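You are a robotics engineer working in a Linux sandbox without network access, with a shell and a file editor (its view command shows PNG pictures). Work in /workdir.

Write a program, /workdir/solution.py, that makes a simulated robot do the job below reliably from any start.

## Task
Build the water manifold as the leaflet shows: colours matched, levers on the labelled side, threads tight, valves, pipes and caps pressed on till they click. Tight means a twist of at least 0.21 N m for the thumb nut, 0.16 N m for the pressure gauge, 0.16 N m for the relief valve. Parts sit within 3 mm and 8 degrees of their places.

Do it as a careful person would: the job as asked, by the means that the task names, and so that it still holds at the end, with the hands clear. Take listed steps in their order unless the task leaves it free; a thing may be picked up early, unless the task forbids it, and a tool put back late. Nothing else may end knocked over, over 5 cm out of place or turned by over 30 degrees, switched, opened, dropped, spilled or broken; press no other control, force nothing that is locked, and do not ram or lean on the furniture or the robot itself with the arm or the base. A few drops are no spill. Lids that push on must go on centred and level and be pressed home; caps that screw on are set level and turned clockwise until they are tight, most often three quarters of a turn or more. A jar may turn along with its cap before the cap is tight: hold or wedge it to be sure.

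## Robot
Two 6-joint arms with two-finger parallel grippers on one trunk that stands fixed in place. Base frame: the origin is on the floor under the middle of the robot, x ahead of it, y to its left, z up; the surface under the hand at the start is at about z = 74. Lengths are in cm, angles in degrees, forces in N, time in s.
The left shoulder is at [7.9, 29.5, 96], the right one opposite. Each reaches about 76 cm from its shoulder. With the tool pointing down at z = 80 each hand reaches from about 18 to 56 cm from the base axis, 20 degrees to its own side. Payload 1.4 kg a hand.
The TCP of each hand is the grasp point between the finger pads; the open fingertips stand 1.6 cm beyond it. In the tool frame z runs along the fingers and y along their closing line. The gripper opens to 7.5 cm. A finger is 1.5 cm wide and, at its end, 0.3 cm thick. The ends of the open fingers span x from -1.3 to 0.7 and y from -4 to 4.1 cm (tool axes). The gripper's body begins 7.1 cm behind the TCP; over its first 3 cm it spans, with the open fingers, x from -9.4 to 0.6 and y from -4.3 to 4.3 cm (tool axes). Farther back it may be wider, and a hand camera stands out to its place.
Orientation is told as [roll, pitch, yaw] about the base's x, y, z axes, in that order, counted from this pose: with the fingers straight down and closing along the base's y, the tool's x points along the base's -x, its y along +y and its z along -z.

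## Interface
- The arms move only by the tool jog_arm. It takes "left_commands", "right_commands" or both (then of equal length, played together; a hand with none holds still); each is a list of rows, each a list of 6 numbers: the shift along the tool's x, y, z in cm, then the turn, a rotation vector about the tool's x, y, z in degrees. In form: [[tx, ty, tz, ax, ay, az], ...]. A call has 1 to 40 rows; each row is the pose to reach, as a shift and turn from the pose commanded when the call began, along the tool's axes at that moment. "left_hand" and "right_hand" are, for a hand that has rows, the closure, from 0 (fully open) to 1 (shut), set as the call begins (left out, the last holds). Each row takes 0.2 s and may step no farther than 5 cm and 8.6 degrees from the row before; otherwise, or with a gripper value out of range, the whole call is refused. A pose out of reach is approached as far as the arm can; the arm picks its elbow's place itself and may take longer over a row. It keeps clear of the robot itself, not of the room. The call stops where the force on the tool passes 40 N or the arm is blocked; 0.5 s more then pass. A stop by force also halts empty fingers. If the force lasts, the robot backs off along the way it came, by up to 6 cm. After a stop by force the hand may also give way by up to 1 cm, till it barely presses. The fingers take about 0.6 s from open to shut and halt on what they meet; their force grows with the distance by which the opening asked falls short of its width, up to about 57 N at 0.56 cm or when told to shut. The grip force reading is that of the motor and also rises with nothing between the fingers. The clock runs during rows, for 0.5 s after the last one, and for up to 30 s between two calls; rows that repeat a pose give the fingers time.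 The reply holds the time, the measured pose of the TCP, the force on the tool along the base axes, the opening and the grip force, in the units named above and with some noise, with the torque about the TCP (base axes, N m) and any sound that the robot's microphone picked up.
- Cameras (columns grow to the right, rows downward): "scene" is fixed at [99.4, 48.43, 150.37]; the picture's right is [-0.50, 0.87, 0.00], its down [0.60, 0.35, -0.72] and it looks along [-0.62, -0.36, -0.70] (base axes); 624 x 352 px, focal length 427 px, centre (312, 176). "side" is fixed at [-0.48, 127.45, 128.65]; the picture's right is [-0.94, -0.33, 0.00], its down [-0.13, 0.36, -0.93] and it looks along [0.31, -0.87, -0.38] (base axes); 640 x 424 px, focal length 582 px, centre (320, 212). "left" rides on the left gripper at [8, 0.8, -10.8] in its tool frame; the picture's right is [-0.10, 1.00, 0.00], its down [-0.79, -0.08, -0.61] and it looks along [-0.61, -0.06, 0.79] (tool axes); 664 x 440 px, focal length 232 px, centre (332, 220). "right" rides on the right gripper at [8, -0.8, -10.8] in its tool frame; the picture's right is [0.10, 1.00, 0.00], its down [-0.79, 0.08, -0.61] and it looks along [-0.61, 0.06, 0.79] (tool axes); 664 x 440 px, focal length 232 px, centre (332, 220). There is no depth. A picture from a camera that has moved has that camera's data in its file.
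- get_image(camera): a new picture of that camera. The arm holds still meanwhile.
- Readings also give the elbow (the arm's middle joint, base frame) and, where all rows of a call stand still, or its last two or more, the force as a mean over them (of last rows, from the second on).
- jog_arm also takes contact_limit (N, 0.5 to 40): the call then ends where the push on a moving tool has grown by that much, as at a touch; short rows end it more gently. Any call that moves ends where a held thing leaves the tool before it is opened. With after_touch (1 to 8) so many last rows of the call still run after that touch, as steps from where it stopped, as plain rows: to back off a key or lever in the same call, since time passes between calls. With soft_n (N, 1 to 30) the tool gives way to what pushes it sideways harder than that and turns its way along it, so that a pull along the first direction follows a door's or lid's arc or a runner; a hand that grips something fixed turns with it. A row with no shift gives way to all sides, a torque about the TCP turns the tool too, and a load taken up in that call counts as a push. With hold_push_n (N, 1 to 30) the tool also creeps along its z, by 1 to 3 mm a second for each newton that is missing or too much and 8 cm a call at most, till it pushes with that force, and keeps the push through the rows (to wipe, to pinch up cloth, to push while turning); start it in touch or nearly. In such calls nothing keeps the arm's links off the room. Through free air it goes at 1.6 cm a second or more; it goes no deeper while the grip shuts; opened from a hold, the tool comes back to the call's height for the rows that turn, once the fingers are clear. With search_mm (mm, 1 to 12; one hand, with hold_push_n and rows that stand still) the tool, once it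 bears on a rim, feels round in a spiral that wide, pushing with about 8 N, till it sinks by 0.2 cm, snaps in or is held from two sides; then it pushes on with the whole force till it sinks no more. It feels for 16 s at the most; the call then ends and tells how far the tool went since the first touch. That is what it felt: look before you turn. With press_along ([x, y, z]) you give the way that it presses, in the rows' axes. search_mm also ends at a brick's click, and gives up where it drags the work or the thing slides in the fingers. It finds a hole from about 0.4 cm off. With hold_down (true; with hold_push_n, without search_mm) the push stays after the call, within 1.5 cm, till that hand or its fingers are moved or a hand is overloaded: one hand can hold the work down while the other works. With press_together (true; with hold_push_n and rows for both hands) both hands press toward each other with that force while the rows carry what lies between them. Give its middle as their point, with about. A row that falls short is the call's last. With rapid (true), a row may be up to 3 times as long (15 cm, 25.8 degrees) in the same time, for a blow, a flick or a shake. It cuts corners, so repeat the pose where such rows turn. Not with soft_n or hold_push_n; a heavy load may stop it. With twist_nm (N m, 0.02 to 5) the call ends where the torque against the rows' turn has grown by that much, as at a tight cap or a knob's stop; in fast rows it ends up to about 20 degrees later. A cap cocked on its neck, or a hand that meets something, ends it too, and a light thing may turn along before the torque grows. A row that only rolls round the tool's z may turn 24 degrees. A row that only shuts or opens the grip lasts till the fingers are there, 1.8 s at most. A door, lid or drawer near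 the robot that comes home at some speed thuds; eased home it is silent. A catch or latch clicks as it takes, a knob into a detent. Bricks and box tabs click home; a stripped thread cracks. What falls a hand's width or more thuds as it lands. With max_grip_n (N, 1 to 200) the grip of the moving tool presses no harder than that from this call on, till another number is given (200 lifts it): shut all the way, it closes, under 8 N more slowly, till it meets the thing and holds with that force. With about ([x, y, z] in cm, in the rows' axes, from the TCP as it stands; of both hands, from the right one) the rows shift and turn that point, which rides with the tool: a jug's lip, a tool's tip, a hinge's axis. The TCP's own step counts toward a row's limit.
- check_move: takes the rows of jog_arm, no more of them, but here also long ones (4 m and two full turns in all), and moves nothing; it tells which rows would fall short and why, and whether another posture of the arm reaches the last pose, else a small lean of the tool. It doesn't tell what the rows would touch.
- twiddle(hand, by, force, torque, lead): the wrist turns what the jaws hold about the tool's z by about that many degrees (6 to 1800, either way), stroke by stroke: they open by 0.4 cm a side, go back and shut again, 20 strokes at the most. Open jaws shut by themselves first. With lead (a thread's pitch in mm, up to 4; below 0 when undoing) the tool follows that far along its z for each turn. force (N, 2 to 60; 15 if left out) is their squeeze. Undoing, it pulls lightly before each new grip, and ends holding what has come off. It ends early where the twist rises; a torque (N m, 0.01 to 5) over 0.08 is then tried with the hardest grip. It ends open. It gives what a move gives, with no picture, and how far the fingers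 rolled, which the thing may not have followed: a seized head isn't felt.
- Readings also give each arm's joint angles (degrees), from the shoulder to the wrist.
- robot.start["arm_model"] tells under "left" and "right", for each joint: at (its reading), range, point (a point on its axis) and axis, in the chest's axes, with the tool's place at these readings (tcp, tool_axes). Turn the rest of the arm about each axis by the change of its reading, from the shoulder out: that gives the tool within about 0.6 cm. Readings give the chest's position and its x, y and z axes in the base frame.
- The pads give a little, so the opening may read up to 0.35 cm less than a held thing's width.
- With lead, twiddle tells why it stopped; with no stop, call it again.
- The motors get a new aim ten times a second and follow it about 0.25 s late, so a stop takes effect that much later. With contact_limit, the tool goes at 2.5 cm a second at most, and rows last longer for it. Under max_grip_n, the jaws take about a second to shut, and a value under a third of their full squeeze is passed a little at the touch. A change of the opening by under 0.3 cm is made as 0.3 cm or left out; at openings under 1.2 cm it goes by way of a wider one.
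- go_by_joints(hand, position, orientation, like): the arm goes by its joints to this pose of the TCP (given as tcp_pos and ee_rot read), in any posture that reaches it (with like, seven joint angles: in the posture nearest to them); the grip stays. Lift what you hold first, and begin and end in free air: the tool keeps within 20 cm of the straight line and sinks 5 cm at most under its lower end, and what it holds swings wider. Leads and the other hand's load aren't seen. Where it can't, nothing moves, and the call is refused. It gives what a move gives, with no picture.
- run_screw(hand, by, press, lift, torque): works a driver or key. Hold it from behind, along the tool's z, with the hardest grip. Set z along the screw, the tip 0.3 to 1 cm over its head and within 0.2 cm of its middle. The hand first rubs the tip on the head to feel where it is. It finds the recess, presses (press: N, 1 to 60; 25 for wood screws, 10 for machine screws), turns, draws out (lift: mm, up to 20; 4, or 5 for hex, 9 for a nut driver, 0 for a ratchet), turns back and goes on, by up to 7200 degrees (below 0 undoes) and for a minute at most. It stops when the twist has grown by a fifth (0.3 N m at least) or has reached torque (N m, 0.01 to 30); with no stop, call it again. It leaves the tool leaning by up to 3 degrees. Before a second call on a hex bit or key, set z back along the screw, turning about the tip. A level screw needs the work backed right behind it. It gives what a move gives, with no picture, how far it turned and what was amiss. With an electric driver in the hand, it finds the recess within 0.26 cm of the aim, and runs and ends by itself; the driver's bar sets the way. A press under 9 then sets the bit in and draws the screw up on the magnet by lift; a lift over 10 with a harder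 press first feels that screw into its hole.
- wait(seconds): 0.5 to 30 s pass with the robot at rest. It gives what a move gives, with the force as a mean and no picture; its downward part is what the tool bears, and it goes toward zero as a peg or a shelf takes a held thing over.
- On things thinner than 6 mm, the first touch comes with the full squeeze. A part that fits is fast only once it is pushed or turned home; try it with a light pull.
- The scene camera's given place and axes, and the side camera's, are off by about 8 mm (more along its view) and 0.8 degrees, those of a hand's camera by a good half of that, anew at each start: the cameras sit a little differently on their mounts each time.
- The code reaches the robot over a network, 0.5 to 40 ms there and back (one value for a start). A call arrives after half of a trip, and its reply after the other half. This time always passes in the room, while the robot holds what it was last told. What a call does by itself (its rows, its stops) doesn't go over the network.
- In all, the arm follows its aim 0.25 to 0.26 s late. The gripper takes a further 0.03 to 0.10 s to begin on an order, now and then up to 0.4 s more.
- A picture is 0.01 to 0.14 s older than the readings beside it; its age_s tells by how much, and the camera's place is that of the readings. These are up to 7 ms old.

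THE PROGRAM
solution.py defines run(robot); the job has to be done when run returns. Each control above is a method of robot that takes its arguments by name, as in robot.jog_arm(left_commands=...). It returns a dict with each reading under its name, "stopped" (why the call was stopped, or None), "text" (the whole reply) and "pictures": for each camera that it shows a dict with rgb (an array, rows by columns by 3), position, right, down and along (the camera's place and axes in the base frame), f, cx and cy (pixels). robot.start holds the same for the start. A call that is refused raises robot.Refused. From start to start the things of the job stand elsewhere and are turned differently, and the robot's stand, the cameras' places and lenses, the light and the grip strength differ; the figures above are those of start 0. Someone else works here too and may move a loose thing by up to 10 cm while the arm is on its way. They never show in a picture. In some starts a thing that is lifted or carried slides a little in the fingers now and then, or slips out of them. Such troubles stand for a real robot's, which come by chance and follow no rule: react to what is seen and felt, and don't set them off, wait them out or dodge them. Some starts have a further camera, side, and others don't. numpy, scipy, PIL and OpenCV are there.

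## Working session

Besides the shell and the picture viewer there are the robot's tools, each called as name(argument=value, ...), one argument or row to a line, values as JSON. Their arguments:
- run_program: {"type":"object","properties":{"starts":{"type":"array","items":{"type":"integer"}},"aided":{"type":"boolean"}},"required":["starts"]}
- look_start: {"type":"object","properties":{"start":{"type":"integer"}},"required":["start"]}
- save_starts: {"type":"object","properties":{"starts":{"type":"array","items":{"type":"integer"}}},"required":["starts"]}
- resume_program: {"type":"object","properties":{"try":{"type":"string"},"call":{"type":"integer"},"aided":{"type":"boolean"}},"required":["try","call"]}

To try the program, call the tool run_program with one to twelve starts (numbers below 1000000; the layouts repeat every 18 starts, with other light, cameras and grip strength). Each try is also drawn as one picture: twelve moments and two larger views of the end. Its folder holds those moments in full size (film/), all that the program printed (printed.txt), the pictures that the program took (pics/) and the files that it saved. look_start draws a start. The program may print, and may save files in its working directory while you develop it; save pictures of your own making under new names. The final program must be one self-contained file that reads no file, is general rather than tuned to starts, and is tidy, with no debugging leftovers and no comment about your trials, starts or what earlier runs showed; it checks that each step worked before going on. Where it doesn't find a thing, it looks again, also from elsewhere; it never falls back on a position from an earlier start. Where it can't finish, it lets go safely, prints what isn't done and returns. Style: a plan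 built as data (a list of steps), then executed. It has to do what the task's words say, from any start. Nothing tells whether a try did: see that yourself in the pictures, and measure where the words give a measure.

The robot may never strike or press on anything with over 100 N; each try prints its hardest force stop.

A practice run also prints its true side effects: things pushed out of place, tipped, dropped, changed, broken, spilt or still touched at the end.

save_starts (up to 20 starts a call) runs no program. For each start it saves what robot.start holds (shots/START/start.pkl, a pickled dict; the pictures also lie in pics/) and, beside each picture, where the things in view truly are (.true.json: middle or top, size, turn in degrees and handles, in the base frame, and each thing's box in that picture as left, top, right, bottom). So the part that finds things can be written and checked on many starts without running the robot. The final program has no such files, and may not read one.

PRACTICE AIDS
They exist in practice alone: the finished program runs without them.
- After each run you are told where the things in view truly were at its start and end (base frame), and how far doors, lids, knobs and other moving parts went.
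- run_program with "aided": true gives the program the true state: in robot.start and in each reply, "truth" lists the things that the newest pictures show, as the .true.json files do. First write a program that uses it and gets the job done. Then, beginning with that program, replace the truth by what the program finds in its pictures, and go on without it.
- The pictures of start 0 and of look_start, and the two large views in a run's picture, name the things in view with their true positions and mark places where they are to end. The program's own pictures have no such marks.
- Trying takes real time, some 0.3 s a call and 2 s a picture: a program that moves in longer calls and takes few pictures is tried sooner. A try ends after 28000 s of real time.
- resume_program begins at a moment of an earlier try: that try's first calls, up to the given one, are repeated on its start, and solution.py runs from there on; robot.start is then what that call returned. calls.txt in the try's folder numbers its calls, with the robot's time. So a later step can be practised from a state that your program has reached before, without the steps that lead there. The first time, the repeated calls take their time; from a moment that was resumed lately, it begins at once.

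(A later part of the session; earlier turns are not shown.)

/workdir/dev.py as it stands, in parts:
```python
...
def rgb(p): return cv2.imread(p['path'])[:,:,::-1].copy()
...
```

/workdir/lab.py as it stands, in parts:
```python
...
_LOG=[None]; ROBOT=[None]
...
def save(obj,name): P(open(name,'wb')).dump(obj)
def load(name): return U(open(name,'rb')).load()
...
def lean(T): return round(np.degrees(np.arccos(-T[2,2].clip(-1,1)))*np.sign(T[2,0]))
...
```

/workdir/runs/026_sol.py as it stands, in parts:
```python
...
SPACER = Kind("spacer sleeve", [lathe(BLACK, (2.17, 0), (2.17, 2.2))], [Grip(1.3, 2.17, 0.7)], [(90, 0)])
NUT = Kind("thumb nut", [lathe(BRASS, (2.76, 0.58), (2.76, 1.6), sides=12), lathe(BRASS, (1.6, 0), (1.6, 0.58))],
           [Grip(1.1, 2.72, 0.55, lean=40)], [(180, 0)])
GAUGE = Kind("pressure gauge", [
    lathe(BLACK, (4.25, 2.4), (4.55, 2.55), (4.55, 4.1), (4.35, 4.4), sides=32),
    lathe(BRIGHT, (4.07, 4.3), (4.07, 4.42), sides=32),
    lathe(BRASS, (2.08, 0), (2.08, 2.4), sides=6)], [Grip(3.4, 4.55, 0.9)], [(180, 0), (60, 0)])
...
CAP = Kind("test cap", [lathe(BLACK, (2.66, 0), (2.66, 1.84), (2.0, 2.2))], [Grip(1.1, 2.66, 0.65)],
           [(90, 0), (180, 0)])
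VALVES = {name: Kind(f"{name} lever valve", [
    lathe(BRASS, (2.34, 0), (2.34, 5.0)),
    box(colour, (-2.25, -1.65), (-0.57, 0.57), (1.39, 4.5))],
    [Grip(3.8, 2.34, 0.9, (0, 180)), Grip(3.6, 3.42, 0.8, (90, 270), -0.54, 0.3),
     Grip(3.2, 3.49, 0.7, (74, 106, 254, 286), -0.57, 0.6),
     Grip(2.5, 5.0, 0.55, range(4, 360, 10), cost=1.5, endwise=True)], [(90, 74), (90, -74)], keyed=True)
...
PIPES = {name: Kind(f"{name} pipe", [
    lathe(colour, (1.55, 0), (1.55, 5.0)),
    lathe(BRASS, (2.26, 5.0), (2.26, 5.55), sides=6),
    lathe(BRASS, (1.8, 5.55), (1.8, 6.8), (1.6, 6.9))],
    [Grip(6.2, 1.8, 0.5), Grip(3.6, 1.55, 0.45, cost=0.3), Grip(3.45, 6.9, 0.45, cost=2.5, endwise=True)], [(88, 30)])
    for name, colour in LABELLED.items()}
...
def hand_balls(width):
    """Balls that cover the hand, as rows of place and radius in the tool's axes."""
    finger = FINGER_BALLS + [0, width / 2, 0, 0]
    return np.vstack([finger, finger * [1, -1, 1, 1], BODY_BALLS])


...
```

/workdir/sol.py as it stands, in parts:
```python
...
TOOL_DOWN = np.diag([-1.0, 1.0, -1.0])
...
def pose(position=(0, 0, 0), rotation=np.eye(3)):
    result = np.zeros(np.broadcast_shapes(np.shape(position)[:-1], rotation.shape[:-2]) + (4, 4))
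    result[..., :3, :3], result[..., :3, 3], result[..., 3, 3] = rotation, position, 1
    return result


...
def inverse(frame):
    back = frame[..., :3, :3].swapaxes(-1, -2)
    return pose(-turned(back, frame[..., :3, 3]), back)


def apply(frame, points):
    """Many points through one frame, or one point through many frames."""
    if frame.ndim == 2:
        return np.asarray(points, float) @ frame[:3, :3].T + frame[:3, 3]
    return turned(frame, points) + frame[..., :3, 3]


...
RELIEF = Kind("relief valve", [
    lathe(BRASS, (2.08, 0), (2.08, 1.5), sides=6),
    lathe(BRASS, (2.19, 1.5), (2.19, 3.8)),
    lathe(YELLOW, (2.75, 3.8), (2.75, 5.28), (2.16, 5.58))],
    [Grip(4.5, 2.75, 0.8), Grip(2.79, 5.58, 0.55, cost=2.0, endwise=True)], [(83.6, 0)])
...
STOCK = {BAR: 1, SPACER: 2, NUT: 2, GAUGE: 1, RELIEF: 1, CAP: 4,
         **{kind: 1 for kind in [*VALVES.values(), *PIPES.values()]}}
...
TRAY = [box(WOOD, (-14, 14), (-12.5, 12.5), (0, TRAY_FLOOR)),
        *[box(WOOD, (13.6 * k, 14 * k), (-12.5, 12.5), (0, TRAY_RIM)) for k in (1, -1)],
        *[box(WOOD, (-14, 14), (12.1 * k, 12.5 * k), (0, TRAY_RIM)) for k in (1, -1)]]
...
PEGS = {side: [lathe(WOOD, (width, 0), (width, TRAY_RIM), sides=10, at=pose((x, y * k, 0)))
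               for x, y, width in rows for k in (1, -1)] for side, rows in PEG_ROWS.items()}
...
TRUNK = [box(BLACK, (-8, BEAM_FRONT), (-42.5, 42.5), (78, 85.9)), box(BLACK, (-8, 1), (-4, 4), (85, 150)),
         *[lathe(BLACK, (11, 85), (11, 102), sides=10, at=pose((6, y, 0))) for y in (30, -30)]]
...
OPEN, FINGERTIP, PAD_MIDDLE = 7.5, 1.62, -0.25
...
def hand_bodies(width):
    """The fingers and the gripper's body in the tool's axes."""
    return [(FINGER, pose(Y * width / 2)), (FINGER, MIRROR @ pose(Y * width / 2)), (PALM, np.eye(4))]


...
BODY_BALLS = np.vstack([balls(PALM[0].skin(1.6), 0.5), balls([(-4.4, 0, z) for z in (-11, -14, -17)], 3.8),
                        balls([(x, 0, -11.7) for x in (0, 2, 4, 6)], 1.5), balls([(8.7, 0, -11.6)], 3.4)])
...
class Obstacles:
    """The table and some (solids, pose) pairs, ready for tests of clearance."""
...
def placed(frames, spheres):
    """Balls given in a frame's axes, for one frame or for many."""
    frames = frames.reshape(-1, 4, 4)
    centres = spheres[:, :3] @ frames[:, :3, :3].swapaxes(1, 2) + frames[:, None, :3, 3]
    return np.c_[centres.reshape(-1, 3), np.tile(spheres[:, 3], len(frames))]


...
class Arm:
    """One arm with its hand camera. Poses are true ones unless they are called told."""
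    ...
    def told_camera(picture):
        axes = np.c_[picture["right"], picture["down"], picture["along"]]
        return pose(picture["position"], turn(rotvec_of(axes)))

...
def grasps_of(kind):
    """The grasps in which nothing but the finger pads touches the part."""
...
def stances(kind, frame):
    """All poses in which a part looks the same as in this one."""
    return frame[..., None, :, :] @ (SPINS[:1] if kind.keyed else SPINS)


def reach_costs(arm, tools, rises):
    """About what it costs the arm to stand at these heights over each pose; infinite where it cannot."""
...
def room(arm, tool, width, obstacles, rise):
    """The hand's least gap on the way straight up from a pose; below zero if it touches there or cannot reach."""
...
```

```bash
cd /workdir; cat src/40_arm.py src/45_scene.py src/50_motion.py
```

```text
# ---------------------------------------------------------------- arm geometry and calibration

class Chain:
    """Forward and inverse kinematics of one arm as its motors tell them."""

    JOINTS = [0, 1, 3, 4, 5, 6]
    STIFFNESS = np.array([80, 80, 80, 10, 10, 10])
    MASSES = np.array([[0, 0, 0, 0, 0, 0, 0], [0, 0.7, 0.7, 0, 0, 0, 0], [0, 0, 0.5, 0.5, 0, 0, 0],
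                       [0, 0, 0, 0, 0.45, 0, 0], [0, 0, 0, 0, 0, 0.4, 0], [0, 0, 0, 0, 0, 0.35, 0.35]])
    SHARES = np.cumsum(MASSES[::-1], 0)[::-1]

    def __init__(self, model, chest):
        def of(key):
            return np.array(model[key], float)[self.JOINTS]
        self.rest, self.limits = of("at") * DEG, of("range") * DEG
        self.points, self.axes = of("point") + chest, unit(of("axis"))
        self.tool = pose(np.array(model["tcp"]) + chest, turn(rotvec_of(np.array(model["tool_axes"]).T)))
        self.wrist = self.points[4] + self.axes[4] * (self.axes[4] @ (self.points[5] - self.points[4]))
        self.wrist_in_tool = apply(inverse(self.tool), self.wrist)

    def forward(self, joints):
        """The tool's pose, and each joint's axis and a point on it."""
        motions = swing(about(self.axes, joints - self.rest), self.points)
        for k in range(1, 6):
            motions[..., k, :, :] = motions[..., k - 1, :, :] @ motions[..., k, :, :]
        return motions[..., 5, :, :] @ self.tool, turned(motions, self.axes), apply(motions, self.points)

    def weight_torques(self, tool, axes, points):
        moments = self.SHARES @ np.concatenate([points, tool[..., None, :3, 3]], -2)
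        levers = moments - self.SHARES.sum(1)[:, None] * points
        return 0.0981 * (axes[..., 1] * levers[..., 0] - axes[..., 0] * levers[..., 1])

    def levers(self, joints, point):
        """Each joint's torque, in N m, for each newton with which the hand pushes down at a point."""
        _, axes, points = self.forward(joints)
        return -np.cross(axes, point - points)[..., 2] / 100

    def most_push(self, joints, point):
        """The push at a point beyond which the wrist gives way so far that the arm counts as blocked."""
        return 11 * DEG / abs(self.levers(joints, point) / self.STIFFNESS)[..., 3:].max(-1)

    def backward(self, tool):
        """Joint angles for a pose, elbow up; NaN where the arm is too short."""
        axes, points = self.axes, self.points
        pitch = axes[1]
        base = angle_about(axes[0], self.wrist - points[0], apply(tool, self.wrist_in_tool) - points[0])
        flat = swing(about(axes[0], -base), points[0]) @ tool
        change = flat[..., :3, :3] @ self.tool[:3, :3].T
        roll_axis = change @ axes[5]
        side_axis = np.cross(pitch, roll_axis) * np.sign(np.cross(pitch, axes[5]) @ axes[4])
        bend = angle_about(pitch, axes[4], side_axis)
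        bent = about(pitch, bend)
        span = apply(flat, self.wrist_in_tool) + bent @ (points[3] - self.wrist) - points[1]
        upper, lower = points[2] - points[1], points[3] - points[2]
        cosine = (dot(span, span) - upper @ upper - lower @ lower) / (2 * size(upper) * size(lower))
        elbow = np.arccos(np.where(abs(cosine) < 1, cosine, np.nan)) - angle_about(pitch, upper, lower)
        shoulder = angle_about(pitch, upper + about(pitch, elbow) @ lower, span)
        side = angle_about(bent @ axes[4], bent @ axes[5], roll_axis)
        roll = angle_about(roll_axis, bent @ axes[4], change @ axes[4])
        return wrap(self.rest + np.stack([base, shoulder, elbow, bend - shoulder - elbow, side, roll], -1))

    def margin(self, joints):
        """How far the joints stay from their limits, with 3 degrees for each cm of reach that is left."""
        upper, lower = self.points[2] - self.points[1], self.points[3] - self.points[2]
        span = upper + about(self.axes[1], joints[..., 2] - self.rest[2]) @ lower
        spare = (size(upper) + size(lower) - np.linalg.norm(span, axis=-1)) * 3 * DEG
        limits = np.minimum(joints - self.limits[:, 0], self.limits[:, 1] - joints).min(-1)
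        return np.nan_to_num(np.minimum(limits, spare), nan=-1.0)


class Calibration:
    """Where the hand camera truly is, given what the motors tell.

    The unknowns are the pose of the arm's foot, the joints' zero errors, their sag under weight and the
    camera's pose on the last link. They are fitted to the views of the mounting plate.
    """

    PRIOR = np.r_[0, -0.9 * DEG, 0, 0, 0, 0, np.zeros(4), np.array([0.05, 0.08, 0.45, 1.0]) * DEG, np.zeros(6)]
    SPREAD = np.r_[np.array([0.3, 0.4, 8.0]) * DEG, 6.0, 6.0, 0.5, np.array([0.9, 0.9, 2.5, 2.5]) * DEG,
                   np.array([0.04, 0.08, 0.2, 0.4]) * DEG, np.array([0.6, 0.6, 4.0]) * DEG, 0.6, 0.6, 0.6]
    JITTER = np.array([0.09, 0.03, 0.03, 0.04, 0.04, 0.04]) * DEG
    PLAY = 0.11 * DEG

    def __init__(self, chain):
        self.chain, self.values, self.views = chain, self.PRIOR.copy(), []
        self.covariance = np.diag(self.SPREAD ** 2)

    @property
    def foot(self):
        """The rigid motion from the told pose of the arm's foot to the true one."""
        return pose(self.values[3:6]) @ swing(turn(self.values[:3]), self.chain.points[0])

    @property
    def give(self):
        """How far each joint bends for a N m without its motor telling."""
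        return np.r_[0, self.values[10:14], 0]

    def arm_error(self, joints, slack=0.0):
        """The rigid motion from the told pose of the last link to the true one."""
        values = self.values
        told, axes, points = self.chain.forward(joints)
        bent = joints + np.r_[slack, values[6:10], 0] + self.give * self.chain.weight_torques(told, axes, points)
        return self.foot @ self.chain.forward(bent)[0] @ inverse(told)

    def mount_error(self, told_lens):
        """The camera's true pose in the told axes of the tool."""
        return nudged(told_lens, self.values[14:])

    def camera(self, joints, slack, told_tool, told_lens):
        return self.arm_error(joints, slack) @ told_tool @ self.mount_error(told_lens)

    def sensitivity(self, joints, camera):
        """The camera's twist for each unknown, and the covariance that the joints' play adds."""
        tool, axes, points = self.chain.forward(joints)
        at, none = camera[:3, 3], np.zeros((3, 3))
        by_joint = np.c_[axes, np.cross(axes, at - points)]
        weights = self.chain.weight_torques(tool, axes, points)[1:5, None]
        rows = np.vstack([np.c_[np.eye(3), np.cross(np.eye(3), at - points[0])], np.c_[none, np.eye(3)],
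                          by_joint[1:5], by_joint[1:5] * weights,
                          np.c_[tool[:3, :3].T, none], np.c_[none, tool[:3, :3].T]])
        play = by_joint.T @ np.diag(self.JITTER ** 2) @ by_joint
        return rows.T, play + np.diag([0.03 * DEG] * 3 + [0.02] * 3) ** 2

    def uncertainty(self, joints, camera):
        slopes, play = self.sensitivity(joints, camera)
        return slopes @ self.covariance @ slopes.T + play

    def learn(self, told, camera, information):
        """Adds a measured camera pose and fits the unknowns anew."""
        slopes, play = self.sensitivity(told[0], camera)
        weight = np.linalg.inv(np.linalg.inv(information + 1e-3 * np.eye(6)) + play)
        self.views.append((told, camera, slopes, weight))
        for _ in range(3):
            normal = np.diag(self.SPREAD ** -2.0)
            pull = normal @ (self.PRIOR - self.values)
            for view, seen, slopes, weight in self.views:
                miss = twist_between(self.camera(*view), seen)
                trust = 1.0 if seen is camera and _ == 0 else 1 / (1 + miss @ weight @ miss / 40)
                normal = normal + trust * slopes.T @ weight @ slopes
                pull = pull + trust * slopes.T @ weight @ miss
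            self.covariance = np.linalg.inv(normal)
            self.values = self.values + self.covariance @ pull


# ---------------------------------------------------------------- what stands on the table

@dataclass(eq=False)
class Part:
    kind: Kind
    frame: np.ndarray
    mounted: bool = False
    clicked: bool = False

    @property
    def centre(self):
        return apply(self.frame, self.kind.middle)

    @property
    def body(self):
        return self.kind.solids, self.frame


class Obstacles:
    """The table and some (solids, pose) pairs, ready for tests of clearance."""

    def __init__(self, bodies):
        self.planes, self.boxes = [], []
        for solids, frame in bodies:
            for solid in solids:
                corners = apply(frame, solid.corners)
                self.planes.append(solid.planes @ inverse(frame))
                self.boxes.append([corners.min(0), corners.max(0)])
        self.boxes = np.array(self.boxes).reshape(-1, 2, 3)

    def gap(self, spheres, enough=1.5):
        """The least distance from some balls to any obstacle, up to what is enough."""
        centres, radii = spheres[:, :3], spheres[:, 3]
        least = min(enough, (centres[:, 2] - radii).min() - TABLE)
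        low, high = centres - (radii + enough)[:, None], centres + (radii + enough)[:, None]
        for k in np.flatnonzero((self.boxes[:, 0] < high.max(0)).all(1) & (self.boxes[:, 1] > low.min(0)).all(1)):
            near = np.flatnonzero(low[:, 2] < self.boxes[k, 1, 2])
            near = near[(low[near] < self.boxes[k, 1]).all(1) & (high[near] > self.boxes[k, 0]).all(1)]
            if len(near):
                planes = self.planes[k]
                least = min(least, ((centres[near] @ planes[:, :3].T + planes[:, 3]).max(1) - radii[near]).min())
        return least


def placed(frames, spheres):
    """Balls given in a frame's axes, for one frame or for many."""
    frames = frames.reshape(-1, 4, 4)
    centres = spheres[:, :3] @ frames[:, :3, :3].swapaxes(1, 2) + frames[:, None, :3, 3]
    return np.c_[centres.reshape(-1, 3), np.tile(spheres[:, 3], len(frames))]


class Scene:
    """All that is known to stand on the table."""

    def __init__(self):
        self.plate, self.trunk, self.leaflet, self.trays, self.parts = None, np.eye(4), [], {}, []
        self.surveyed, self.leaflet_seen = False, False

    @property
    def beam(self):
        """The robot's body as it may hide things from a camera."""
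        return TRUNK, shifted(self.trunk, (0.8, 0, 0.4))

    def missing(self):
        """How many parts of each kind are not known to be anywhere."""
        counts = {kind: count - sum(part.kind is kind for part in self.parts) for kind, count in STOCK.items()}
        return {kind: count for kind, count in counts.items() if count > 0}

    def forget(self, part):
        self.parts = [other for other in self.parts if other is not part]

    def move_plate(self, frame):
        for part in self.parts:
            if part.mounted:
                part.frame = frame @ inverse(self.plate) @ part.frame
        self.plate = frame

    def fixtures(self):
        found = [] if self.plate is None else [(PLATE + STUDS, self.plate)]
        return found + self.leaflet + [(TRAY + PEGS[side], frame) for side, frame in self.trays.items()]

    def bodies(self, *skip):
        return [part.body for part in self.parts if part not in skip]

    def obstacles(self, *skip, wary=False):
        """What may be in the way. A wary move also keeps over all that could stand unseen on the table."""
        unseen = [(UNSEEN, np.eye(4))] if wary or not self.surveyed else []
        return Obstacles([(TRUNK, self.trunk), *unseen, *self.fixtures(), *self.bodies(*skip)])

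    def floor(self, places):
        """The height of what a loose thing would stand on."""
        height = np.full(places.shape[:-1], TABLE)
        stands = [(self.plate, PLATE_WIDTH, PLATE_LENGTH, PLATE_TOP),
                  *[(frame, TRAY_LENGTH, TRAY_WIDTH, TRAY_FLOOR) for frame in self.trays.values()]]
        for frame, length, width, top in stands:
            local = (places[..., :2] - frame[:2, 3]) @ frame[:2, :2]
            height[(abs(local) < [length / 2, width / 2]).all(-1)] = TABLE + top
        return height


# ---------------------------------------------------------------- moving and looking with one arm

CLEAR = 1.3


class Arm:
    """One arm with its hand camera. Poses are true ones unless they are called told."""

    def __init__(self, robot, side, scene):
        self.robot, self.side, self.sign, self.scene = robot, side, 1 if side == "left" else -1, scene
        self.chain = Chain(robot.start["arm_model"][side], np.array(robot.start["chest position"]))
        self.calibration = Calibration(self.chain)
        self.joints, self.slack, self.held, self.hold, self.held_width = None, 0.0, None, np.eye(4), 0.0
        self.take(robot.wait(seconds=1))
        self.command = self.told
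        picture = robot.get_image(camera=side)["pictures"][side]
        self.told_lens = inverse(self.told) @ self.told_camera(picture)
        self.lens = self.told_lens
        self.palette = None

    @staticmethod
    def told_camera(picture):
        axes = np.c_[picture["right"], picture["down"], picture["along"]]
        return pose(picture["position"], turn(rotvec_of(axes)))

    def take(self, reply):
        def reading(name):
            return np.array(reply[f"{self.side}_{name}"], float)
        rotation = Rotation.from_euler("xyz", reading("ee_rot"), degrees=True).as_matrix()
        self.told = pose(reading("tcp_pos"), rotation @ TOOL_DOWN)
        joints, rough = self.chain.backward(self.told), reading("joint angles")[Chain.JOINTS] * DEG
        if not abs(joints - rough).max() < DEG:
            joints = rough
        if self.joints is not None:
            self.slack = float(np.clip(self.slack - joints[0] + self.joints[0], -Calibration.PLAY, Calibration.PLAY))
        self.joints, self.width, self.moment = joints, float(reading("width")), reading("moment")
        if self.held and any(sound in reply["text"] for sound in ("snap", "click")):
            self.held.clicked = True
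        log_force(self, reading("ft_force"), reply)
        return reply

    @property
    def tool(self):
        return self.calibration.camera(self.joints, self.slack, self.told, self.told_lens) @ inverse(self.lens)

    @property
    def load(self):
        """The pose of the held part."""
        return self.tool @ self.hold

    @property
    def lead(self):
        """How far the command lies below the tool; the soft arm pushes the harder the more that is."""
        return self.told[2, 3] - self.command[2, 3]

    @property
    def link_to_tool(self):
        return self.calibration.mount_error(self.told_lens) @ inverse(self.lens)

    def tool_at(self, joints):
        return self.calibration.arm_error(joints) @ self.chain.forward(joints)[0] @ self.link_to_tool

    def solve(self, tool):
        """The joints that put the tool at a true pose, or at each of many; NaN where it is out of reach."""
        link = tool @ inverse(self.link_to_tool)
        joints = self.chain.backward(inverse(self.calibration.arm_error(self.joints)) @ link)
        for _ in range(3):
            joints = self.chain.backward(inverse(self.calibration.arm_error(joints)) @ link)
        return joints

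    def margin(self, tool):
        return self.chain.margin(self.solve(tool))

    def reach(self, tool):
        joints = self.solve(tool)
        if self.chain.margin(joints) < 0:
            raise Trouble(f"the {self.side} arm cannot reach {tool[:3, 3].round(1)}")
        return joints

    def balls_at(self, joints, width):
        """Balls that cover the hand, the wrist and the forearm."""
        points = self.chain.forward(joints)[2].reshape(-1, 6, 3)
        limb = np.vstack([points[:, 4], *[points[:, 3] * (1 - s) + points[:, 2] * s for s in (0, 0.25, 0.5)]])
        return np.vstack([placed(self.tool_at(joints), hand_balls(width)), balls(limb, 5.5)])

    def gap_at(self, joints, obstacles, width=None):
        spheres = self.balls_at(joints, self.width if width is None else width)
        if self.held:
            spheres = np.vstack([spheres, placed(self.tool_at(joints) @ self.hold, balls(self.held.kind.skin, 0))])
        return obstacles.gap(spheres)

    def play(self, poses, width=None, **options):
        """Runs through told poses, one a row. Gives the last reply."""
        for first in range(0, len(poses), 40):
            batch = poses[first:first + 40]
            steps = [inverse(self.command) @ told for told in batch]
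            rows = [[*map(float, step[:3, 3]), *map(float, rotvec_of(step[:3, :3]) / DEG)] for step in steps]
            if width is not None:
                options[f"{self.side}_hand"] = float(np.clip(1 - width / OPEN, 0, 1))
            try:
                reply = self.take(self.robot.jog_arm(**{f"{self.side}_commands": rows}, **options))
            except self.robot.Refused as refusal:
                raise Trouble(f"a move of the {self.side} arm was refused: {refusal}") from None
            self.command = pose(batch[-1][:3, 3], turn(rotvec_of(batch[-1][:3, :3])))
            if "out of reach" in reply["text"] and not reply["stopped"]:
                reply["stopped"] = "a row fell short"
            if reply["stopped"]:
                self.command = self.told
                break
        return reply

    def sweep(self, start, goal, stride, twist):
        """Joint angles from one posture to another, in steps no longer than these."""
        count = int(abs(goal - start).max() / twist) + 1
        while True:
            joints = np.linspace(start, goal, count + 1)
            tools = self.chain.forward(joints)[0]
            turns = np.linalg.norm(rotvec_of(tools[1:, :3, :3] @ tools[:-1, :3, :3].swapaxes(1, 2)), axis=1)
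            worst = max(turns.max() / twist, np.linalg.norm(np.diff(tools[:, :3, 3], axis=0), axis=1).max() / stride)
            if worst <= 1:
                return joints[1:]
            count = int(count * worst) + 1

    def route(self, goal, width):
        """Postures that lead to a posture through free air, high over the table where that can be done."""
        known, wary, start = self.scene.obstacles(self.held), self.scene.obstacles(self.held, wary=True), self.joints
        need = min(CLEAR, self.gap_at(start, known, width) - 0.1, self.gap_at(goal, known, width) - 0.1)

        def free(a, b, obstacles=known):
            return self.gap_at(self.sweep(a, b, 1.5, 6 * DEG), obstacles, width) >= need

        def escapes(end):
            tool = self.tool_at(end)
            inwards = unit((self.chain.points[0] - tool[:3, 3]) * [1, 1, 0])
            lifts = [Z * up + inwards * back for up in (3, 6, 9, 13, 18) for back in (0, 3, 8)]
            raised = [joints for joints in self.solve(shifted(tool, lifts)) if self.chain.margin(joints) > 0]
            return [end] + [joints for joints in raised if free(end, joints)]

        if free(start, goal, known if size((self.tool_at(goal) - self.tool)[:2, 3]) < 5 else wary):
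            return [goal]
        ends, high = [escapes(start), escapes(goal)], np.array([0, 105, 60, 90]) * DEG
        for obstacles in (wary, known):
            clear = [[joints for joints in each if self.gap_at(joints, obstacles, width) >= need] for each in ends]
            pairs = sorted(itertools.product(*clear), key=lambda pair: size(pair[0] - start) + size(pair[1] - goal))
            ways = pairs[::1 + len(pairs) // 20] + [[a, np.r_[a[0], high, a[5]], np.r_[b[0], high, b[5]], b]
                                                    for a, b in pairs[::-1 - len(pairs) // 8]]
            for way in ways:
                if all(free(a, b, obstacles) for a, b in zip(way, way[1:])):
                    return [*way, goal]
        raise Trouble(f"the {self.side} arm finds no free way")

    def travel(self, tool, width=None):
        """Goes to a pose through free air."""
        if not abs(self.chain.backward(self.command) - self.joints).max() < 10 * DEG:
            self.play(self.path(self.told, 2.0))
        way = [self.chain.backward(self.command)]
        way += self.route(self.reach(tool), self.width if width is None else max(width, self.width))
        joints = np.vstack([[*self.sweep(a, b, 3.0, 7.5 * DEG), b] for a, b in zip(way, way[1:]) if size(a - b) > 0])
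        self.check(self.play(self.chain.forward(joints)[0], width))

    def path(self, goal, step):
        twist = twist_between(self.command, goal)
        count = int(max(size(twist[3:]) / step, size(twist[:3]) / (6 * DEG))) + 1
        return nudged(self.command, twist * np.linspace(0, 1, count + 1)[1:, None])

    def line(self, tool, step=2.0, width=None, **options):
        """Goes straight to a pose."""
        return self.play(self.path(self.chain.forward(self.reach(tool))[0], step), width, **options)

    def shift(self, by, step=2.0, width=None, **options):
        return self.play(self.path(shifted(self.command, by), step), width, **options)

    @property
    def emptied(self):
        """Whether the part that should be held is gone from between the fingers."""
        return self.held is not None and self.width < 0.6 * self.held_width

    def check(self, reply):
        if self.emptied:
            raise Trouble(f"the {self.held.kind.name} slipped out of the {self.side} hand")
        if reply["stopped"]:
            raise Trouble(f"the {self.side} arm was stopped: {reply['stopped']}")

    def settle(self, tool, within=0.06, height=0.15, rounds=14):
        """Nudges the soft arm till it rests at a pose."""
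        lead = self.command - self.told
        for _ in range(rounds):
            if size((self.command - self.told - lead)[:3, 3]) > 1.8:
                self.play(self.path(self.told, 1.0))
                raise Trouble(f"the {self.side} hand is held up by something")
            miss = twist_between(self.tool, tool)
            if size(miss[3:5]) < within and abs(miss[5]) < height and size(miss[:3]) < 0.8 * DEG:
                return True
            miss[3:] *= min(1.0, 1.0 / (size(miss[3:]) + 1e-9))
            miss[:3] *= min(0.6, 3 * DEG / (size(miss[:3]) + 1e-9))
            self.check(self.play([nudged(self.command, 0.8 * miss)]))
        return False

    def look(self):
        self.take(self.robot.wait(seconds=0.5))
        picture = self.robot.get_image(camera=self.side)["pictures"][self.side]
        told = (self.joints, self.slack, self.told_camera(picture) @ inverse(self.told_lens), self.told_lens)
        hand = [(solids, inverse(self.lens) @ frame) for solids, frame in hand_bodies(self.width)]
        camera = self.calibration.camera(*told)
        if self.palette is None:
            self.palette = Palette(wood_colour([Shot(picture, camera, None, hand)]))
        return Shot(picture, camera, self.palette, hand, told)

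    def aimed(self, target, distance, yaw, pitch, roll=0.0, drop=-25 * DEG):
        """Tool poses from which the camera shows a point some angle below the picture's middle."""
        cameras = tool_pose((0, 0, 0), yaw, pitch, roll) @ self.lens
        rays = turned(cameras, [0, math.sin(drop), math.cos(drop)])
        cameras[..., :3, 3] = target - rays * np.asarray(distance)[..., None]
        return cameras @ inverse(self.lens), rays

    def first_free(self, tools, costs):
        """The cheapest of some poses that is in reach and clear of everything."""
        joints, obstacles = self.solve(tools), self.scene.obstacles(self.held)
        order = np.argsort(costs + 0.1 * np.linalg.norm(joints - self.joints, axis=1))
        for k in order[self.chain.margin(joints)[order] > 4 * DEG][:600]:
            if self.gap_at(joints[k], obstacles) >= 1.5:
                return tools[k]
        raise Trouble(f"the {self.side} arm finds no place to look from")

    def look_at(self, target, distance, along=-Z):
        """Takes a picture of a point from about this far and in about this direction."""
        yaw, pitch, roll, far = combinations(np.arange(-135, 136, 15) * DEG, np.arange(-45, 21, 10) * DEG,
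                                             np.arange(-30, 31, 15) * DEG, distance * np.array([0.85, 1, 1.2, 1.5]))
        tools, rays = self.aimed(target, far, yaw, pitch, roll)
        hidden = np.isfinite(cast([(TRUNK, self.scene.trunk)], target + 2 * Z, -rays)[0])
        costs = angle_between(rays, along) + abs(far / distance - 1) + 0.3 * abs(roll) + 5 * hidden
        self.travel(self.first_free(tools, costs))
        return self.look()
```

```bash
cd /workdir; time ./py tmp/p2.py '026_start*' 2>&1 | tail -40
```

```text
   valve 2 ly[42. 43.] FAIL 3
[0]   plan failed: start [25  0] goal [68 83] stops 432 checked 33
   valve 4 ly[44. 38.] FAIL 3
[0]   plan failed: start [20  0] goal [111  38] stops 432 checked 152
   valve 1 ly[56. 39.] FAIL 3
[0]   plan failed: start [15  0] goal [99 51] stops 432 checked 167
   valve 2 ly[42. 43.] FAIL 3
[0]   plan failed: start [30  0] goal [68 71] stops 432 checked 170
   valve 4 ly[44. 38.] FAIL 3
   pipe 1 up[ 48. -26.] r w1.8 -5>-5 stop[30.  5.]u | l w1.8 -10>-10 1
   pipe 2 ly[ 44. -48.] r w1.55 -3>-3 stop[35. -9.] | l w1.55 -18>70 2
   cap 1 up[ 40. -20.] r w2.66 0>0 stop[32. -7.]u | l w2.66 -15>-15 1
   hops 22 cpu 30 rss 129
026_start37 [34.16 -0.95] []
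   pressure gauge up[ 19. -24.] r w4.55 20>20 stop[24. -8.]u | l w4.55 0>0 2
   relief valve ly[ 21. -35.] r w5.58 16>16 stop[ 25. -17.] | l w2.75 -29>55 stop[27. 29.]u | l w2.75 -20>-20 6
[0]   plan failed: start [29  0] goal [91 78] stops 378 checked 105
   valve 2 ly[35. 36.] FAIL 3
[0]   plan failed: start [30  0] goal [69 99] stops 378 checked 94
   valve 4 ly[48. 38.] FAIL 3
[0]   plan failed: start [29  0] goal [91 78] stops 378 checked 98
   valve 2 ly[35. 36.] FAIL 3
[0]   plan failed: start [30  0] goal [ 69 100] stops 378 checked 100
   valve 4 ly[48. 38.] FAIL 3
[0]   plan failed: start [ 0 15] goal [78 71] stops 133 checked 40
   pipe 2 ly[ 34. -49.] FAIL 1
[0]   plan failed: start [ 0 15] goal [78 71] stops 133 checked 40
   pipe 2 ly[ 34. -49.] FAIL 1
   hops 19 cpu 24 rss 129
026_start39 [36.03 -5.74] []
   thumb nut at the far end up[28. 34.] l w2.72 0>0 stop[24. -6.]u | r w2.72 10>10 2
[0]   plan failed: start [13  0] goal [91 85] stops 378 checked 54
   valve 1 ly[47. 28.] FAIL 3
[0]   plan failed: start [13  0] goal [91 85] stops 378 checked 54
   valve 1 ly[47. 28.] FAIL 3
[0]   plan failed: start [ 0 13] goal [45 71] stops 133 checked 34
   pipe 2 ly[ 24. -54.] FAIL 1
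[0]   plan failed: start [ 0 13] goal [45 71] stops 133 checked 34
   pipe 2 ly[ 24. -54.] FAIL 1
   hops 18 cpu 12 rss 129
real	1m5.560s
user	1m5.392s
sys	0m0.083s
```

```bash
cd /workdir; cat > tmp/p4.py <<'E'
from lab import *
import lab,glob,collections
def first(run):
    cks=sorted(int(f.split('_')[-1][:-4]) for f in glob.glob(run+'/ck_*.pkl')); return load(f'{run}/ck_{cks[0]}.pkl')[1]
def why(job,p):
    sc=job.scene; kind=p.kind
    print(kind.name,'rel',apply(inverse(sc.plate),p.centre),'zrow',p.frame[2,:3], 'rests',[r[2,:3] for r in kind.rests])
    things={'table':[],'trunk':[(TRUNK,sc.trunk)],'leaflet':sc.leaflet,**{f'tray{k}':[(TRAY,f)] for k,f in sc.trays.items()},**{f'pegs{k}':[(PEGS[k],f)] for k,f in sc.trays.items()},**{q.kind.name:[q.body] for q in sc.parts if q is not p}}
    things={k:Obstacles(v) for k,v in things.items()}; C=collections.Counter()
    for arm in job.arms:
        for g in grasps_of(kind):
            tools=stances(kind,p.frame)@g.frame; c=reach_costs(arm,tools,[0,5])
            for t in tools[np.isfinite(c)]:
                r={k:round(room(arm,t,min(g.span+.8,OPEN),o,5.),2) for k,o in things.items()}
                C[(arm.side,g.width,tuple(k for k,v in r.items() if v<.08) if max(r.values())>0 else 'all')]+=1
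    print('  ',dict(C))
if __name__=='__main__':
  lab._LOG[0]=sys.stdout
  for k in STOCK:
    C=collections.defaultdict(list)
    for g in grasps_of(k): C[g.width].append(round(np.degrees(np.arccos(-g.frame[2,2].clip(-1,1)))*np.sign(g.frame[2,0])))
    if 'red' in k.name or 'valve' not in k.name and 'pipe' not in k.name or k is RELIEF: print(k.name,{w:(len(v),sorted(set(map(int,v)))) for w,v in C.items()})
  for run in ['026_start37','026_start39']:
    job=first('runs/'+run)
    for p in job.scene.parts:
        if p.frame[2,2]<.9 and ('valve' in p.kind.name or 'pipe' in p.kind.name): why(job,p)
E
./py tmp/p4.py
```

```text
manifold bar {5.97: (20, [-15, -10, -5, 0, 5, 10, 15, 20, 25, 30])}
spacer sleeve {2.17: (45, [-110, -105, -100, -95, -90, -85, -80, -75, -70, -65, -60, -55, -50, -45, -40, -35, -30, -25, -20, -15, -10, -5, 0, 5, 10, 15, 20, 25, 30, 35, 40, 45, 50, 55, 60, 65, 70, 75, 80, 85, 90, 95, 100, 105, 110])}
thumb nut {2.72: (17, [-40, -35, -30, -25, -20, -15, -10, -5, 0, 5, 10, 15, 20, 25, 30, 35, 40])}
pressure gauge {4.55: (45, [-110, -105, -100, -95, -90, -85, -80, -75, -70, -65, -60, -55, -50, -45, -40, -35, -30, -25, -20, -15, -10, -5, 0, 5, 10, 15, 20, 25, 30, 35, 40, 45, 50, 55, 60, 65, 70, 75, 80, 85, 90, 95, 100, 105, 110])}
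relief valve {2.75: (45, [-110, -105, -100, -95, -90, -85, -80, -75, -70, -65, -60, -55, -50, -45, -40, -35, -30, -25, -20, -15, -10, -5, 0, 5, 10, 15, 20, 25, 30, 35, 40, 45, 50, 55, 60, 65, 70, 75, 80, 85, 90, 95, 100, 105, 110]), 5.58: (2, [0])}
test cap {2.66: (45, [-110, -105, -100, -95, -90, -85, -80, -75, -70, -65, -60, -55, -50, -45, -40, -35, -30, -25, -20, -15, -10, -5, 0, 5, 10, 15, 20, 25, 30, 35, 40, 45, 50, 55, 60, 65, 70, 75, 80, 85, 90, 95, 100, 105, 110])}
red lever valve {2.34: (90, [-110, -105, -100, -95, -90, -85, -80, -75, -70, -65, -60, -55, -50, -45, -40, -35, -30, -25, -20, -15, -10, -5, 0, 5, 10, 15, 20, 25, 30, 35, 40, 45, 50, 55, 60, 65, 70, 75, 80, 85, 90, 95, 100, 105, 110]), 3.42: (90, [-110, -105, -100, -95, -90, -85, -80, -75, -70, -65, -60, -55, -50, -45, -40, -35, -30, -25, -20, -15, -10, -5, 0, 5, 10, 15, 20, 25, 30, 35, 40, 45, 50, 55, 60, 65, 70, 75, 80, 85, 90, 95, 100, 105, 110]), 3.49: (180, [-110, -105, -100, -95, -90, -85, -80, -75, -70, -65, -60, -55, -50, -45, -40, -35, -30, -25, -20, -15, -10, -5, 0, 5, 10, 15, 20, 25, 30, 35, 40, 45, 50, 55, 60, 65, 70, 75, 80, 85, 90, 95, 100, 105, 110]), 5.0: (72, [0])}
red pipe {1.8: (6, [-10, -5, 0, 5, 10, 15]), 1.55: (11, [-110, -105, 70, 75, 80, 85, 90, 95, 100, 105, 110]), 6.9: (2, [0])}
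red pipe rel [  0.09 -48.25   0.99] zrow [-0.87  0.5   0.03] rests [array([0., 0., 1.]), array([-0.87,  0.5 ,  0.03])]
   {('right', 1.55, ()): 9, ('right', 6.9, ('tray-1', 'green pipe')): 1, ('right', 6.9, ()): 5}
relief valve rel [-13.62 -33.76   1.77] zrow [-0.99 -0.    0.11] rests [array([0., 0., 1.]), array([-0.99,  0.  ,  0.11])]
   {('left', 2.75, ('trunk',)): 1, ('right', 2.75, ('trunk', 'pressure gauge')): 1, ('right', 2.75, ('trunk', 'tray-1', 'pressure gauge')): 1, ('right', 2.75, ('trunk',)): 10, ('right', 5.58, ()): 2, ('right', 5.58, ('trunk',)): 3, ('right', 5.58, ('trunk', 'tray-1', 'pegs-1')): 1, ('right', 5.58, ('trunk', 'pegs-1')): 2}
green lever valve rel [13.38 38.56  1.26] zrow [-0.28 -0.96  0.  ] rests [array([0., 0., 1.]), array([0.28, 0.96, 0.  ]), array([ 0.28, -0.96,  0.  ])]
   {('left', 3.49, ()): 24, ('left', 5.0, ()): 5, ('left', 5.0, ('red lever valve',)): 1}
red lever valve rel [ 0.58 36.92  1.64] zrow [-0.28 -0.96  0.  ] rests [array([0., 0., 1.]), array([0.28, 0.96, 0.  ]), array([ 0.28, -0.96,  0.  ])]
   {('left', 3.49, ('trunk', 'pegs1')): 1, ('left', 3.49, ('trunk',)): 2, ('left', 3.49, ()): 11, ('left', 5.0, ()): 9, ('left', 5.0, ('thumb nut',)): 1, ('left', 5.0, ('tray1', 'thumb nut')): 1, ('left', 5.0, ('tray1', 'white lever valve', 'blue lever valve')): 1, ('left', 5.0, ('white lever valve', 'blue lever valve')): 1, ('left', 5.0, ('blue lever valve',)): 2, ('left', 5.0, ('white lever valve',)): 2}
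red pipe rel [-12.61 -48.23   0.89] zrow [-0.87  0.5   0.04] rests [array([0., 0., 1.]), array([-0.87,  0.5 ,  0.03])]
   {('right', 1.55, ()): 9, ('right', 6.9, ()): 4}
blue lever valve rel [11.04 33.32  1.26] zrow [-0.28 -0.96  0.  ] rests [array([0., 0., 1.]), array([0.28, 0.96, 0.  ]), array([ 0.28, -0.96,  0.  ])]
   {('left', 3.49, ()): 7, ('left', 5.0, ('leaflet', 'tray1')): 2, ('left', 5.0, ('tray1',)): 13}
```

```bash
cd /workdir; cat > tmp/p5.py <<'E'
from lab import *
import lab,collections
def low(tools,w):
    B=hand_balls(w); return (tools[...,2,:3]@B[:,:3].T-B[:,3]).min(-1)+tools[...,2,3]
for k in (VALVES['red'],PIPES['red'],RELIEF,CAP,SPACER,NUT,GAUGE):
  print(k.name)
  for ri,r in enumerate(k.rests):
    C=collections.defaultdict(list)
    for g in grasps_of(k):
        T=stances(k,r)@g.frame
        ok=(abs(T[:,2,1])<.2)&(T[:,2,2]<.2)&(low(T,g.span+.8)>.1)
        if ok.any(): C[g.width]+=[(lean(g.frame),lean(t)) for t in T[ok]]
    for w,v in C.items(): v=sorted(set((int(a),int(b)) for a,b in v)); print('  rest',ri,w,sorted(set(a for a,b in v)) if ri==0 else v[::max(1,len(v)//14)]+[v[-1]])
E
./py tmp/p5.py; git -C /workdir log --oneline 2>/dev/null | head -3; grep -n "FINGER_BALLS\|BODY_BALLS" -A2 runs/026_sol.py | head -20
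```

```text
red lever valve
  rest 0 2.34 [-55, -50, -45, -40, -35, -30, -25, -20, -15, -10, -5, 0, 5, 10, 15, 20, 25, 30, 35, 40, 45, 50]
  rest 0 3.42 [-50, -45, -40, -35, -30, -25, -20, -15, -10, -5, 0, 5, 10, 15, 20, 25, 30, 35, 40, 45, 50]
  rest 0 3.49 [-50, -45, -40, -35, -30, -25, -20, -15, -10, -5, 0, 5, 10, 15, 20, 25, 30, 35, 40, 45]
  rest 1 3.49 [(-110, -20), (-105, -15), (-100, -10), (-95, -5), (-90, 0), (-85, 5), (-80, 10), (-75, 15), (-70, 20), (-65, 25), (-60, 30), (-55, 35), (60, -30), (65, -25), (70, -20), (75, -15), (80, -10), (85, -5), (90, 0), (95, 5), (100, 10), (105, 15), (110, 20), (110, 20)]
  rest 1 5.0 [(0, -40), (0, -30), (0, -20), (0, -10), (0, 0), (0, 10), (0, 20), (0, 30), (0, 30)]
  rest 2 3.49 [(-110, -20), (-105, -15), (-100, -10), (-95, -5), (-90, 0), (-85, 5), (-80, 10), (-75, 15), (-70, 20), (-65, 25), (-60, 30), (-55, 35), (60, -30), (65, -25), (70, -20), (75, -15), (80, -10), (85, -5), (90, 0), (95, 5), (100, 10), (105, 15), (110, 20), (110, 20)]
  rest 2 5.0 [(0, -42), (0, -38), (0, -32), (0, -28), (0, -22), (0, -18), (0, -12), (0, -8), (0, -2), (0, 2), (0, 8), (0, 12), (0, 18), (0, 22), (0, 28), (0, 32), (0, 38), (0, 38)]
red pipe
  rest 0 1.8 [-10, -5, 0, 5, 10, 15]
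  rest 1 1.55 [(-110, -22), (-105, -17), (70, -18), (75, -13), (80, -8), (85, -3), (90, 2), (95, 7), (100, 12), (105, 17), (110, 22), (110, 22)]
  rest 1 6.9 [(0, -15), (0, -2), (0, 2), (0, 15), (0, 30), (0, 30)]
relief valve
  rest 0 2.75 [-55, -50, -45, -40, -35, -30, -25, -20, -15, -10, -5, 0, 5, 10, 15, 20, 25, 30, 35, 40, 45, 50, 55]
  rest 1 2.75 [(-110, -26), (-100, -16), (-90, -6), (-80, 4), (-70, 14), (-60, 24), (-50, 34), (40, -44), (50, -34), (60, -24), (70, -14), (80, -4), (90, 6), (100, 16), (110, 26), (110, 26)]
  rest 1 5.58 [(0, -16), (0, 6), (0, 16), (0, 31), (0, 31)]
test cap
  rest 0 2.66 [-25, -20, -15, -10, -5, 0, 5, 10, 15, 20, 25, 30, 35]
  rest 1 2.66 [(-110, -20), (-105, -15), (-100, -10), (-95, -5), (-90, 0), (-85, 5), (-80, 10), (-75, 15), (-70, 20), (-65, 25), (-60, 30), (-55, 35), (45, -45), (50, -40), (55, -35), (60, -30), (65, -25), (70, -20), (75, -15), (80, -10), (85, -5), (90, 0), (95, 5), (100, 10), (105, 15), (110, 20), (110, 20)]
spacer sleeve
  rest 0 2.17 [-45, -40, -35, -30, -25, -20, -15, -10, -5, 0, 5, 10, 15, 20, 25, 30, 35]
  rest 1 2.17 [(-110, -20), (-105, -15), (-100, -10), (-95, -5), (-90, 0), (-85, 5), (-80, 10), (-75, 15), (-70, 20), (-65, 25), (-60, 30), (-55, 35), (70, -20), (75, -15), (80, -10), (85, -5), (90, 0), (95, 5), (100, 10), (105, 15), (110, 20), (110, 20)]
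thumb nut
  rest 0 2.72 [-40, -35, -30, -25, -20, -15, -10, -5, 0, 5, 10, 15, 20, 25, 30, 35]
pressure gauge
  rest 0 4.55 [-50, -45, -40, -35, -30, -25, -20, -15, -10, -5, 0, 5, 10, 15, 20, 25, 30, 35, 40, 45]
  rest 2 4.55 [(-110, -50), (-100, -40), (-90, -30), (-80, -20), (-70, -10), (-60, 0), (-50, 10), (-40, 20), (-30, 30), (-20, 40), (15, -45), (25, -35), (35, -25), (45, -15), (55, -5), (65, 5), (75, 15), (85, 25), (95, 35), (100, 40)]
340:FINGER_BALLS = np.vstack([balls(solid.skin(spacing), radius) for solid, spacing, radius
341-                          in zip(FINGER, (0.5, 0.8, 1.2, 1.2), (0.0, 0.15, 0.3, 0.3))])
342:BODY_BALLS = np.vstack([balls(PALM[0].skin(1.6), 0.5), balls([(-4.4, 0, z) for z in (-11, -14, -17)], 3.8),
343-                        balls([(x, 0, -11.7) for x in (0, 2, 4, 6)], 1.5), balls([(8.7, 0, -11.6)], 2.7)])
344-
--
348:    finger = FINGER_BALLS + [0, width / 2, 0, 0]
349:    return np.vstack([finger, finger * [1, -1, 1, 1], BODY_BALLS])
350-
351-
```

```bash
cd /workdir; cat show.py | head -40; ls runs/026_start36/film | head -20; ./py - <<'E'
from PIL import Image
import glob
for f in sorted(glob.glob('/workdir/runs/026_start36/film/*'))[:3]: print(f,Image.open(f).size if f.endswith(('png','jpg')) else '')
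a=Image.open('/workdir/start0/pics/000_side.png'); print(a.size)
E
```

```text
"""draw model outlines on shots"""
from sol import *
import dev
def draw(shot,bodies,scale=1,colour=(255,0,255),names=None):
    im=cv2.resize(shot.rgb,None,fx=scale,fy=scale,interpolation=cv2.INTER_CUBIC)
    for k,(solids,F) in enumerate(bodies):
        c=apply(F,solids[0].centre)
        if (c-shot.origin)@shot.camera[:3,2]<2: continue
        for s in solids:
            h=cv2.convexHull((shot.project(apply(F,s.corners))*scale*8-4).astype(np.int32))
            cv2.polylines(im,[h],True,colour,1,cv2.LINE_AA,3)
        if names: 
            u,v=shot.project(c)*scale
            if abs(u)<5000 and abs(v)<5000: cv2.putText(im,names[k],(int(u)+8,int(v)-8),0,.4,(0,255,255),1,cv2.LINE_AA)
    return im
def zoom(shot,bodies,p,half=4,out=330,colour=(255,0,255)):
    im,pj=dev.crop(shot.camera,shot.rgb,p,half,out,shot.focal)
    for solids,F in bodies:
        for s in solids:
            P=apply(F,s.corners)
            if ((P-shot.origin)@unit(p-shot.origin)).min()<2: continue
            h=cv2.convexHull((pj(P)*8).astype(np.int32)); cv2.polylines(im,[h],True,colour,1,cv2.LINE_AA,3)
    return im
00_0s.png
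01_52s.png
02_128s.png
03_211s.png
04_330s.png
05_633s.png
06_781s.png
07_1081s.png
08_1332s.png
09_1645s.png
10_2246s.png
11_2477s.png
/workdir/runs/026_start36/film/00_0s.png (640, 400)
/workdir/runs/026_start36/film/01_52s.png (640, 400)
/workdir/runs/026_start36/film/02_128s.png (640, 400)
(640, 424)
```

View /workdir/start0/pics/000_side.png

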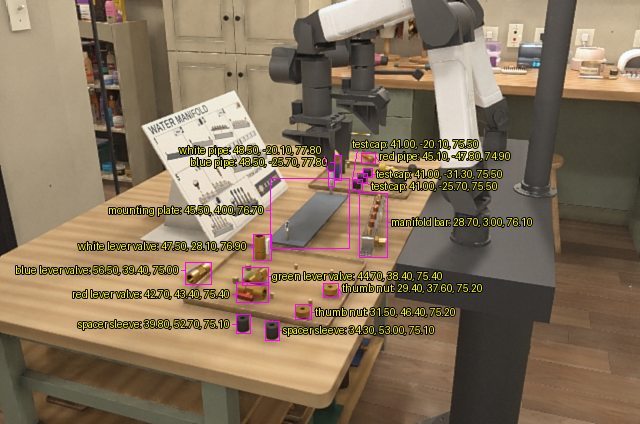

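```bash
cd /workdir; cat > tmp/h1.py <<'E'
from lab import *
import dev
from PIL import Image
ims=[]
for st,cam in [(0,'side'),(0,'scene')]:
    s=pickle.load(open(f'/workdir/shots/{st}/start.pkl','rb')); p=s['pictures'][cam]
    C=Arm.told_camera(p); f=p['f']; rgb=np.array(p['rgb']).astype(np.uint8)
    lc=Arm.told_camera(s['pictures']['left'])
    rot=Rotation.from_euler('xyz',s['left_ee_rot'],degrees=True).as_matrix(); T=pose(s['left_tcp_pos'],rot@TOOL_DOWN)
    def pj(P):
        q=apply(inverse(C),P); return q[...,:2]/q[...,2:]*f+[p['cx'],p['cy']],q[...,2]
    c,d=pj(apply(T,np.array([1,0,-7.]))); k=7; h=int(14*f/d)
    x0,y0=int(c[0])-h,max(int(c[1])-h,0)
    im=cv2.resize((255*(rgb[y0:y0+2*h,x0:x0+2*h]/255.)**.55).astype(np.uint8),None,fx=500/2/h,fy=500/2/h,interpolation=cv2.INTER_CUBIC); k=500/2/h
    raw=im.copy()
    for b in placed(T,BODY_BALLS[-8:]):
        u,d=pj(b[:3]); cv2.circle(im,tuple(((u-[x0,y0])*k).astype(int).tolist()),int(b[3]*f/d*k),(255,0,255),1)
    for solids,F in hand_bodies(7.5):
        for so in solids:
            u,_=pj(apply(T@F,so.corners)); cv2.polylines(im,[cv2.convexHull(((u-[x0,y0])*k).astype(np.int32))],True,(0,255,255),1)
    ims+=[cv2.resize(raw,(500,500)),cv2.resize(im,(500,500))]
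Image.fromarray(np.vstack([np.hstack(ims[:2]),np.hstack(ims[2:])])).save('tmp/a.png')
E
./py tmp/h1.py
```

```text
(no output)
```

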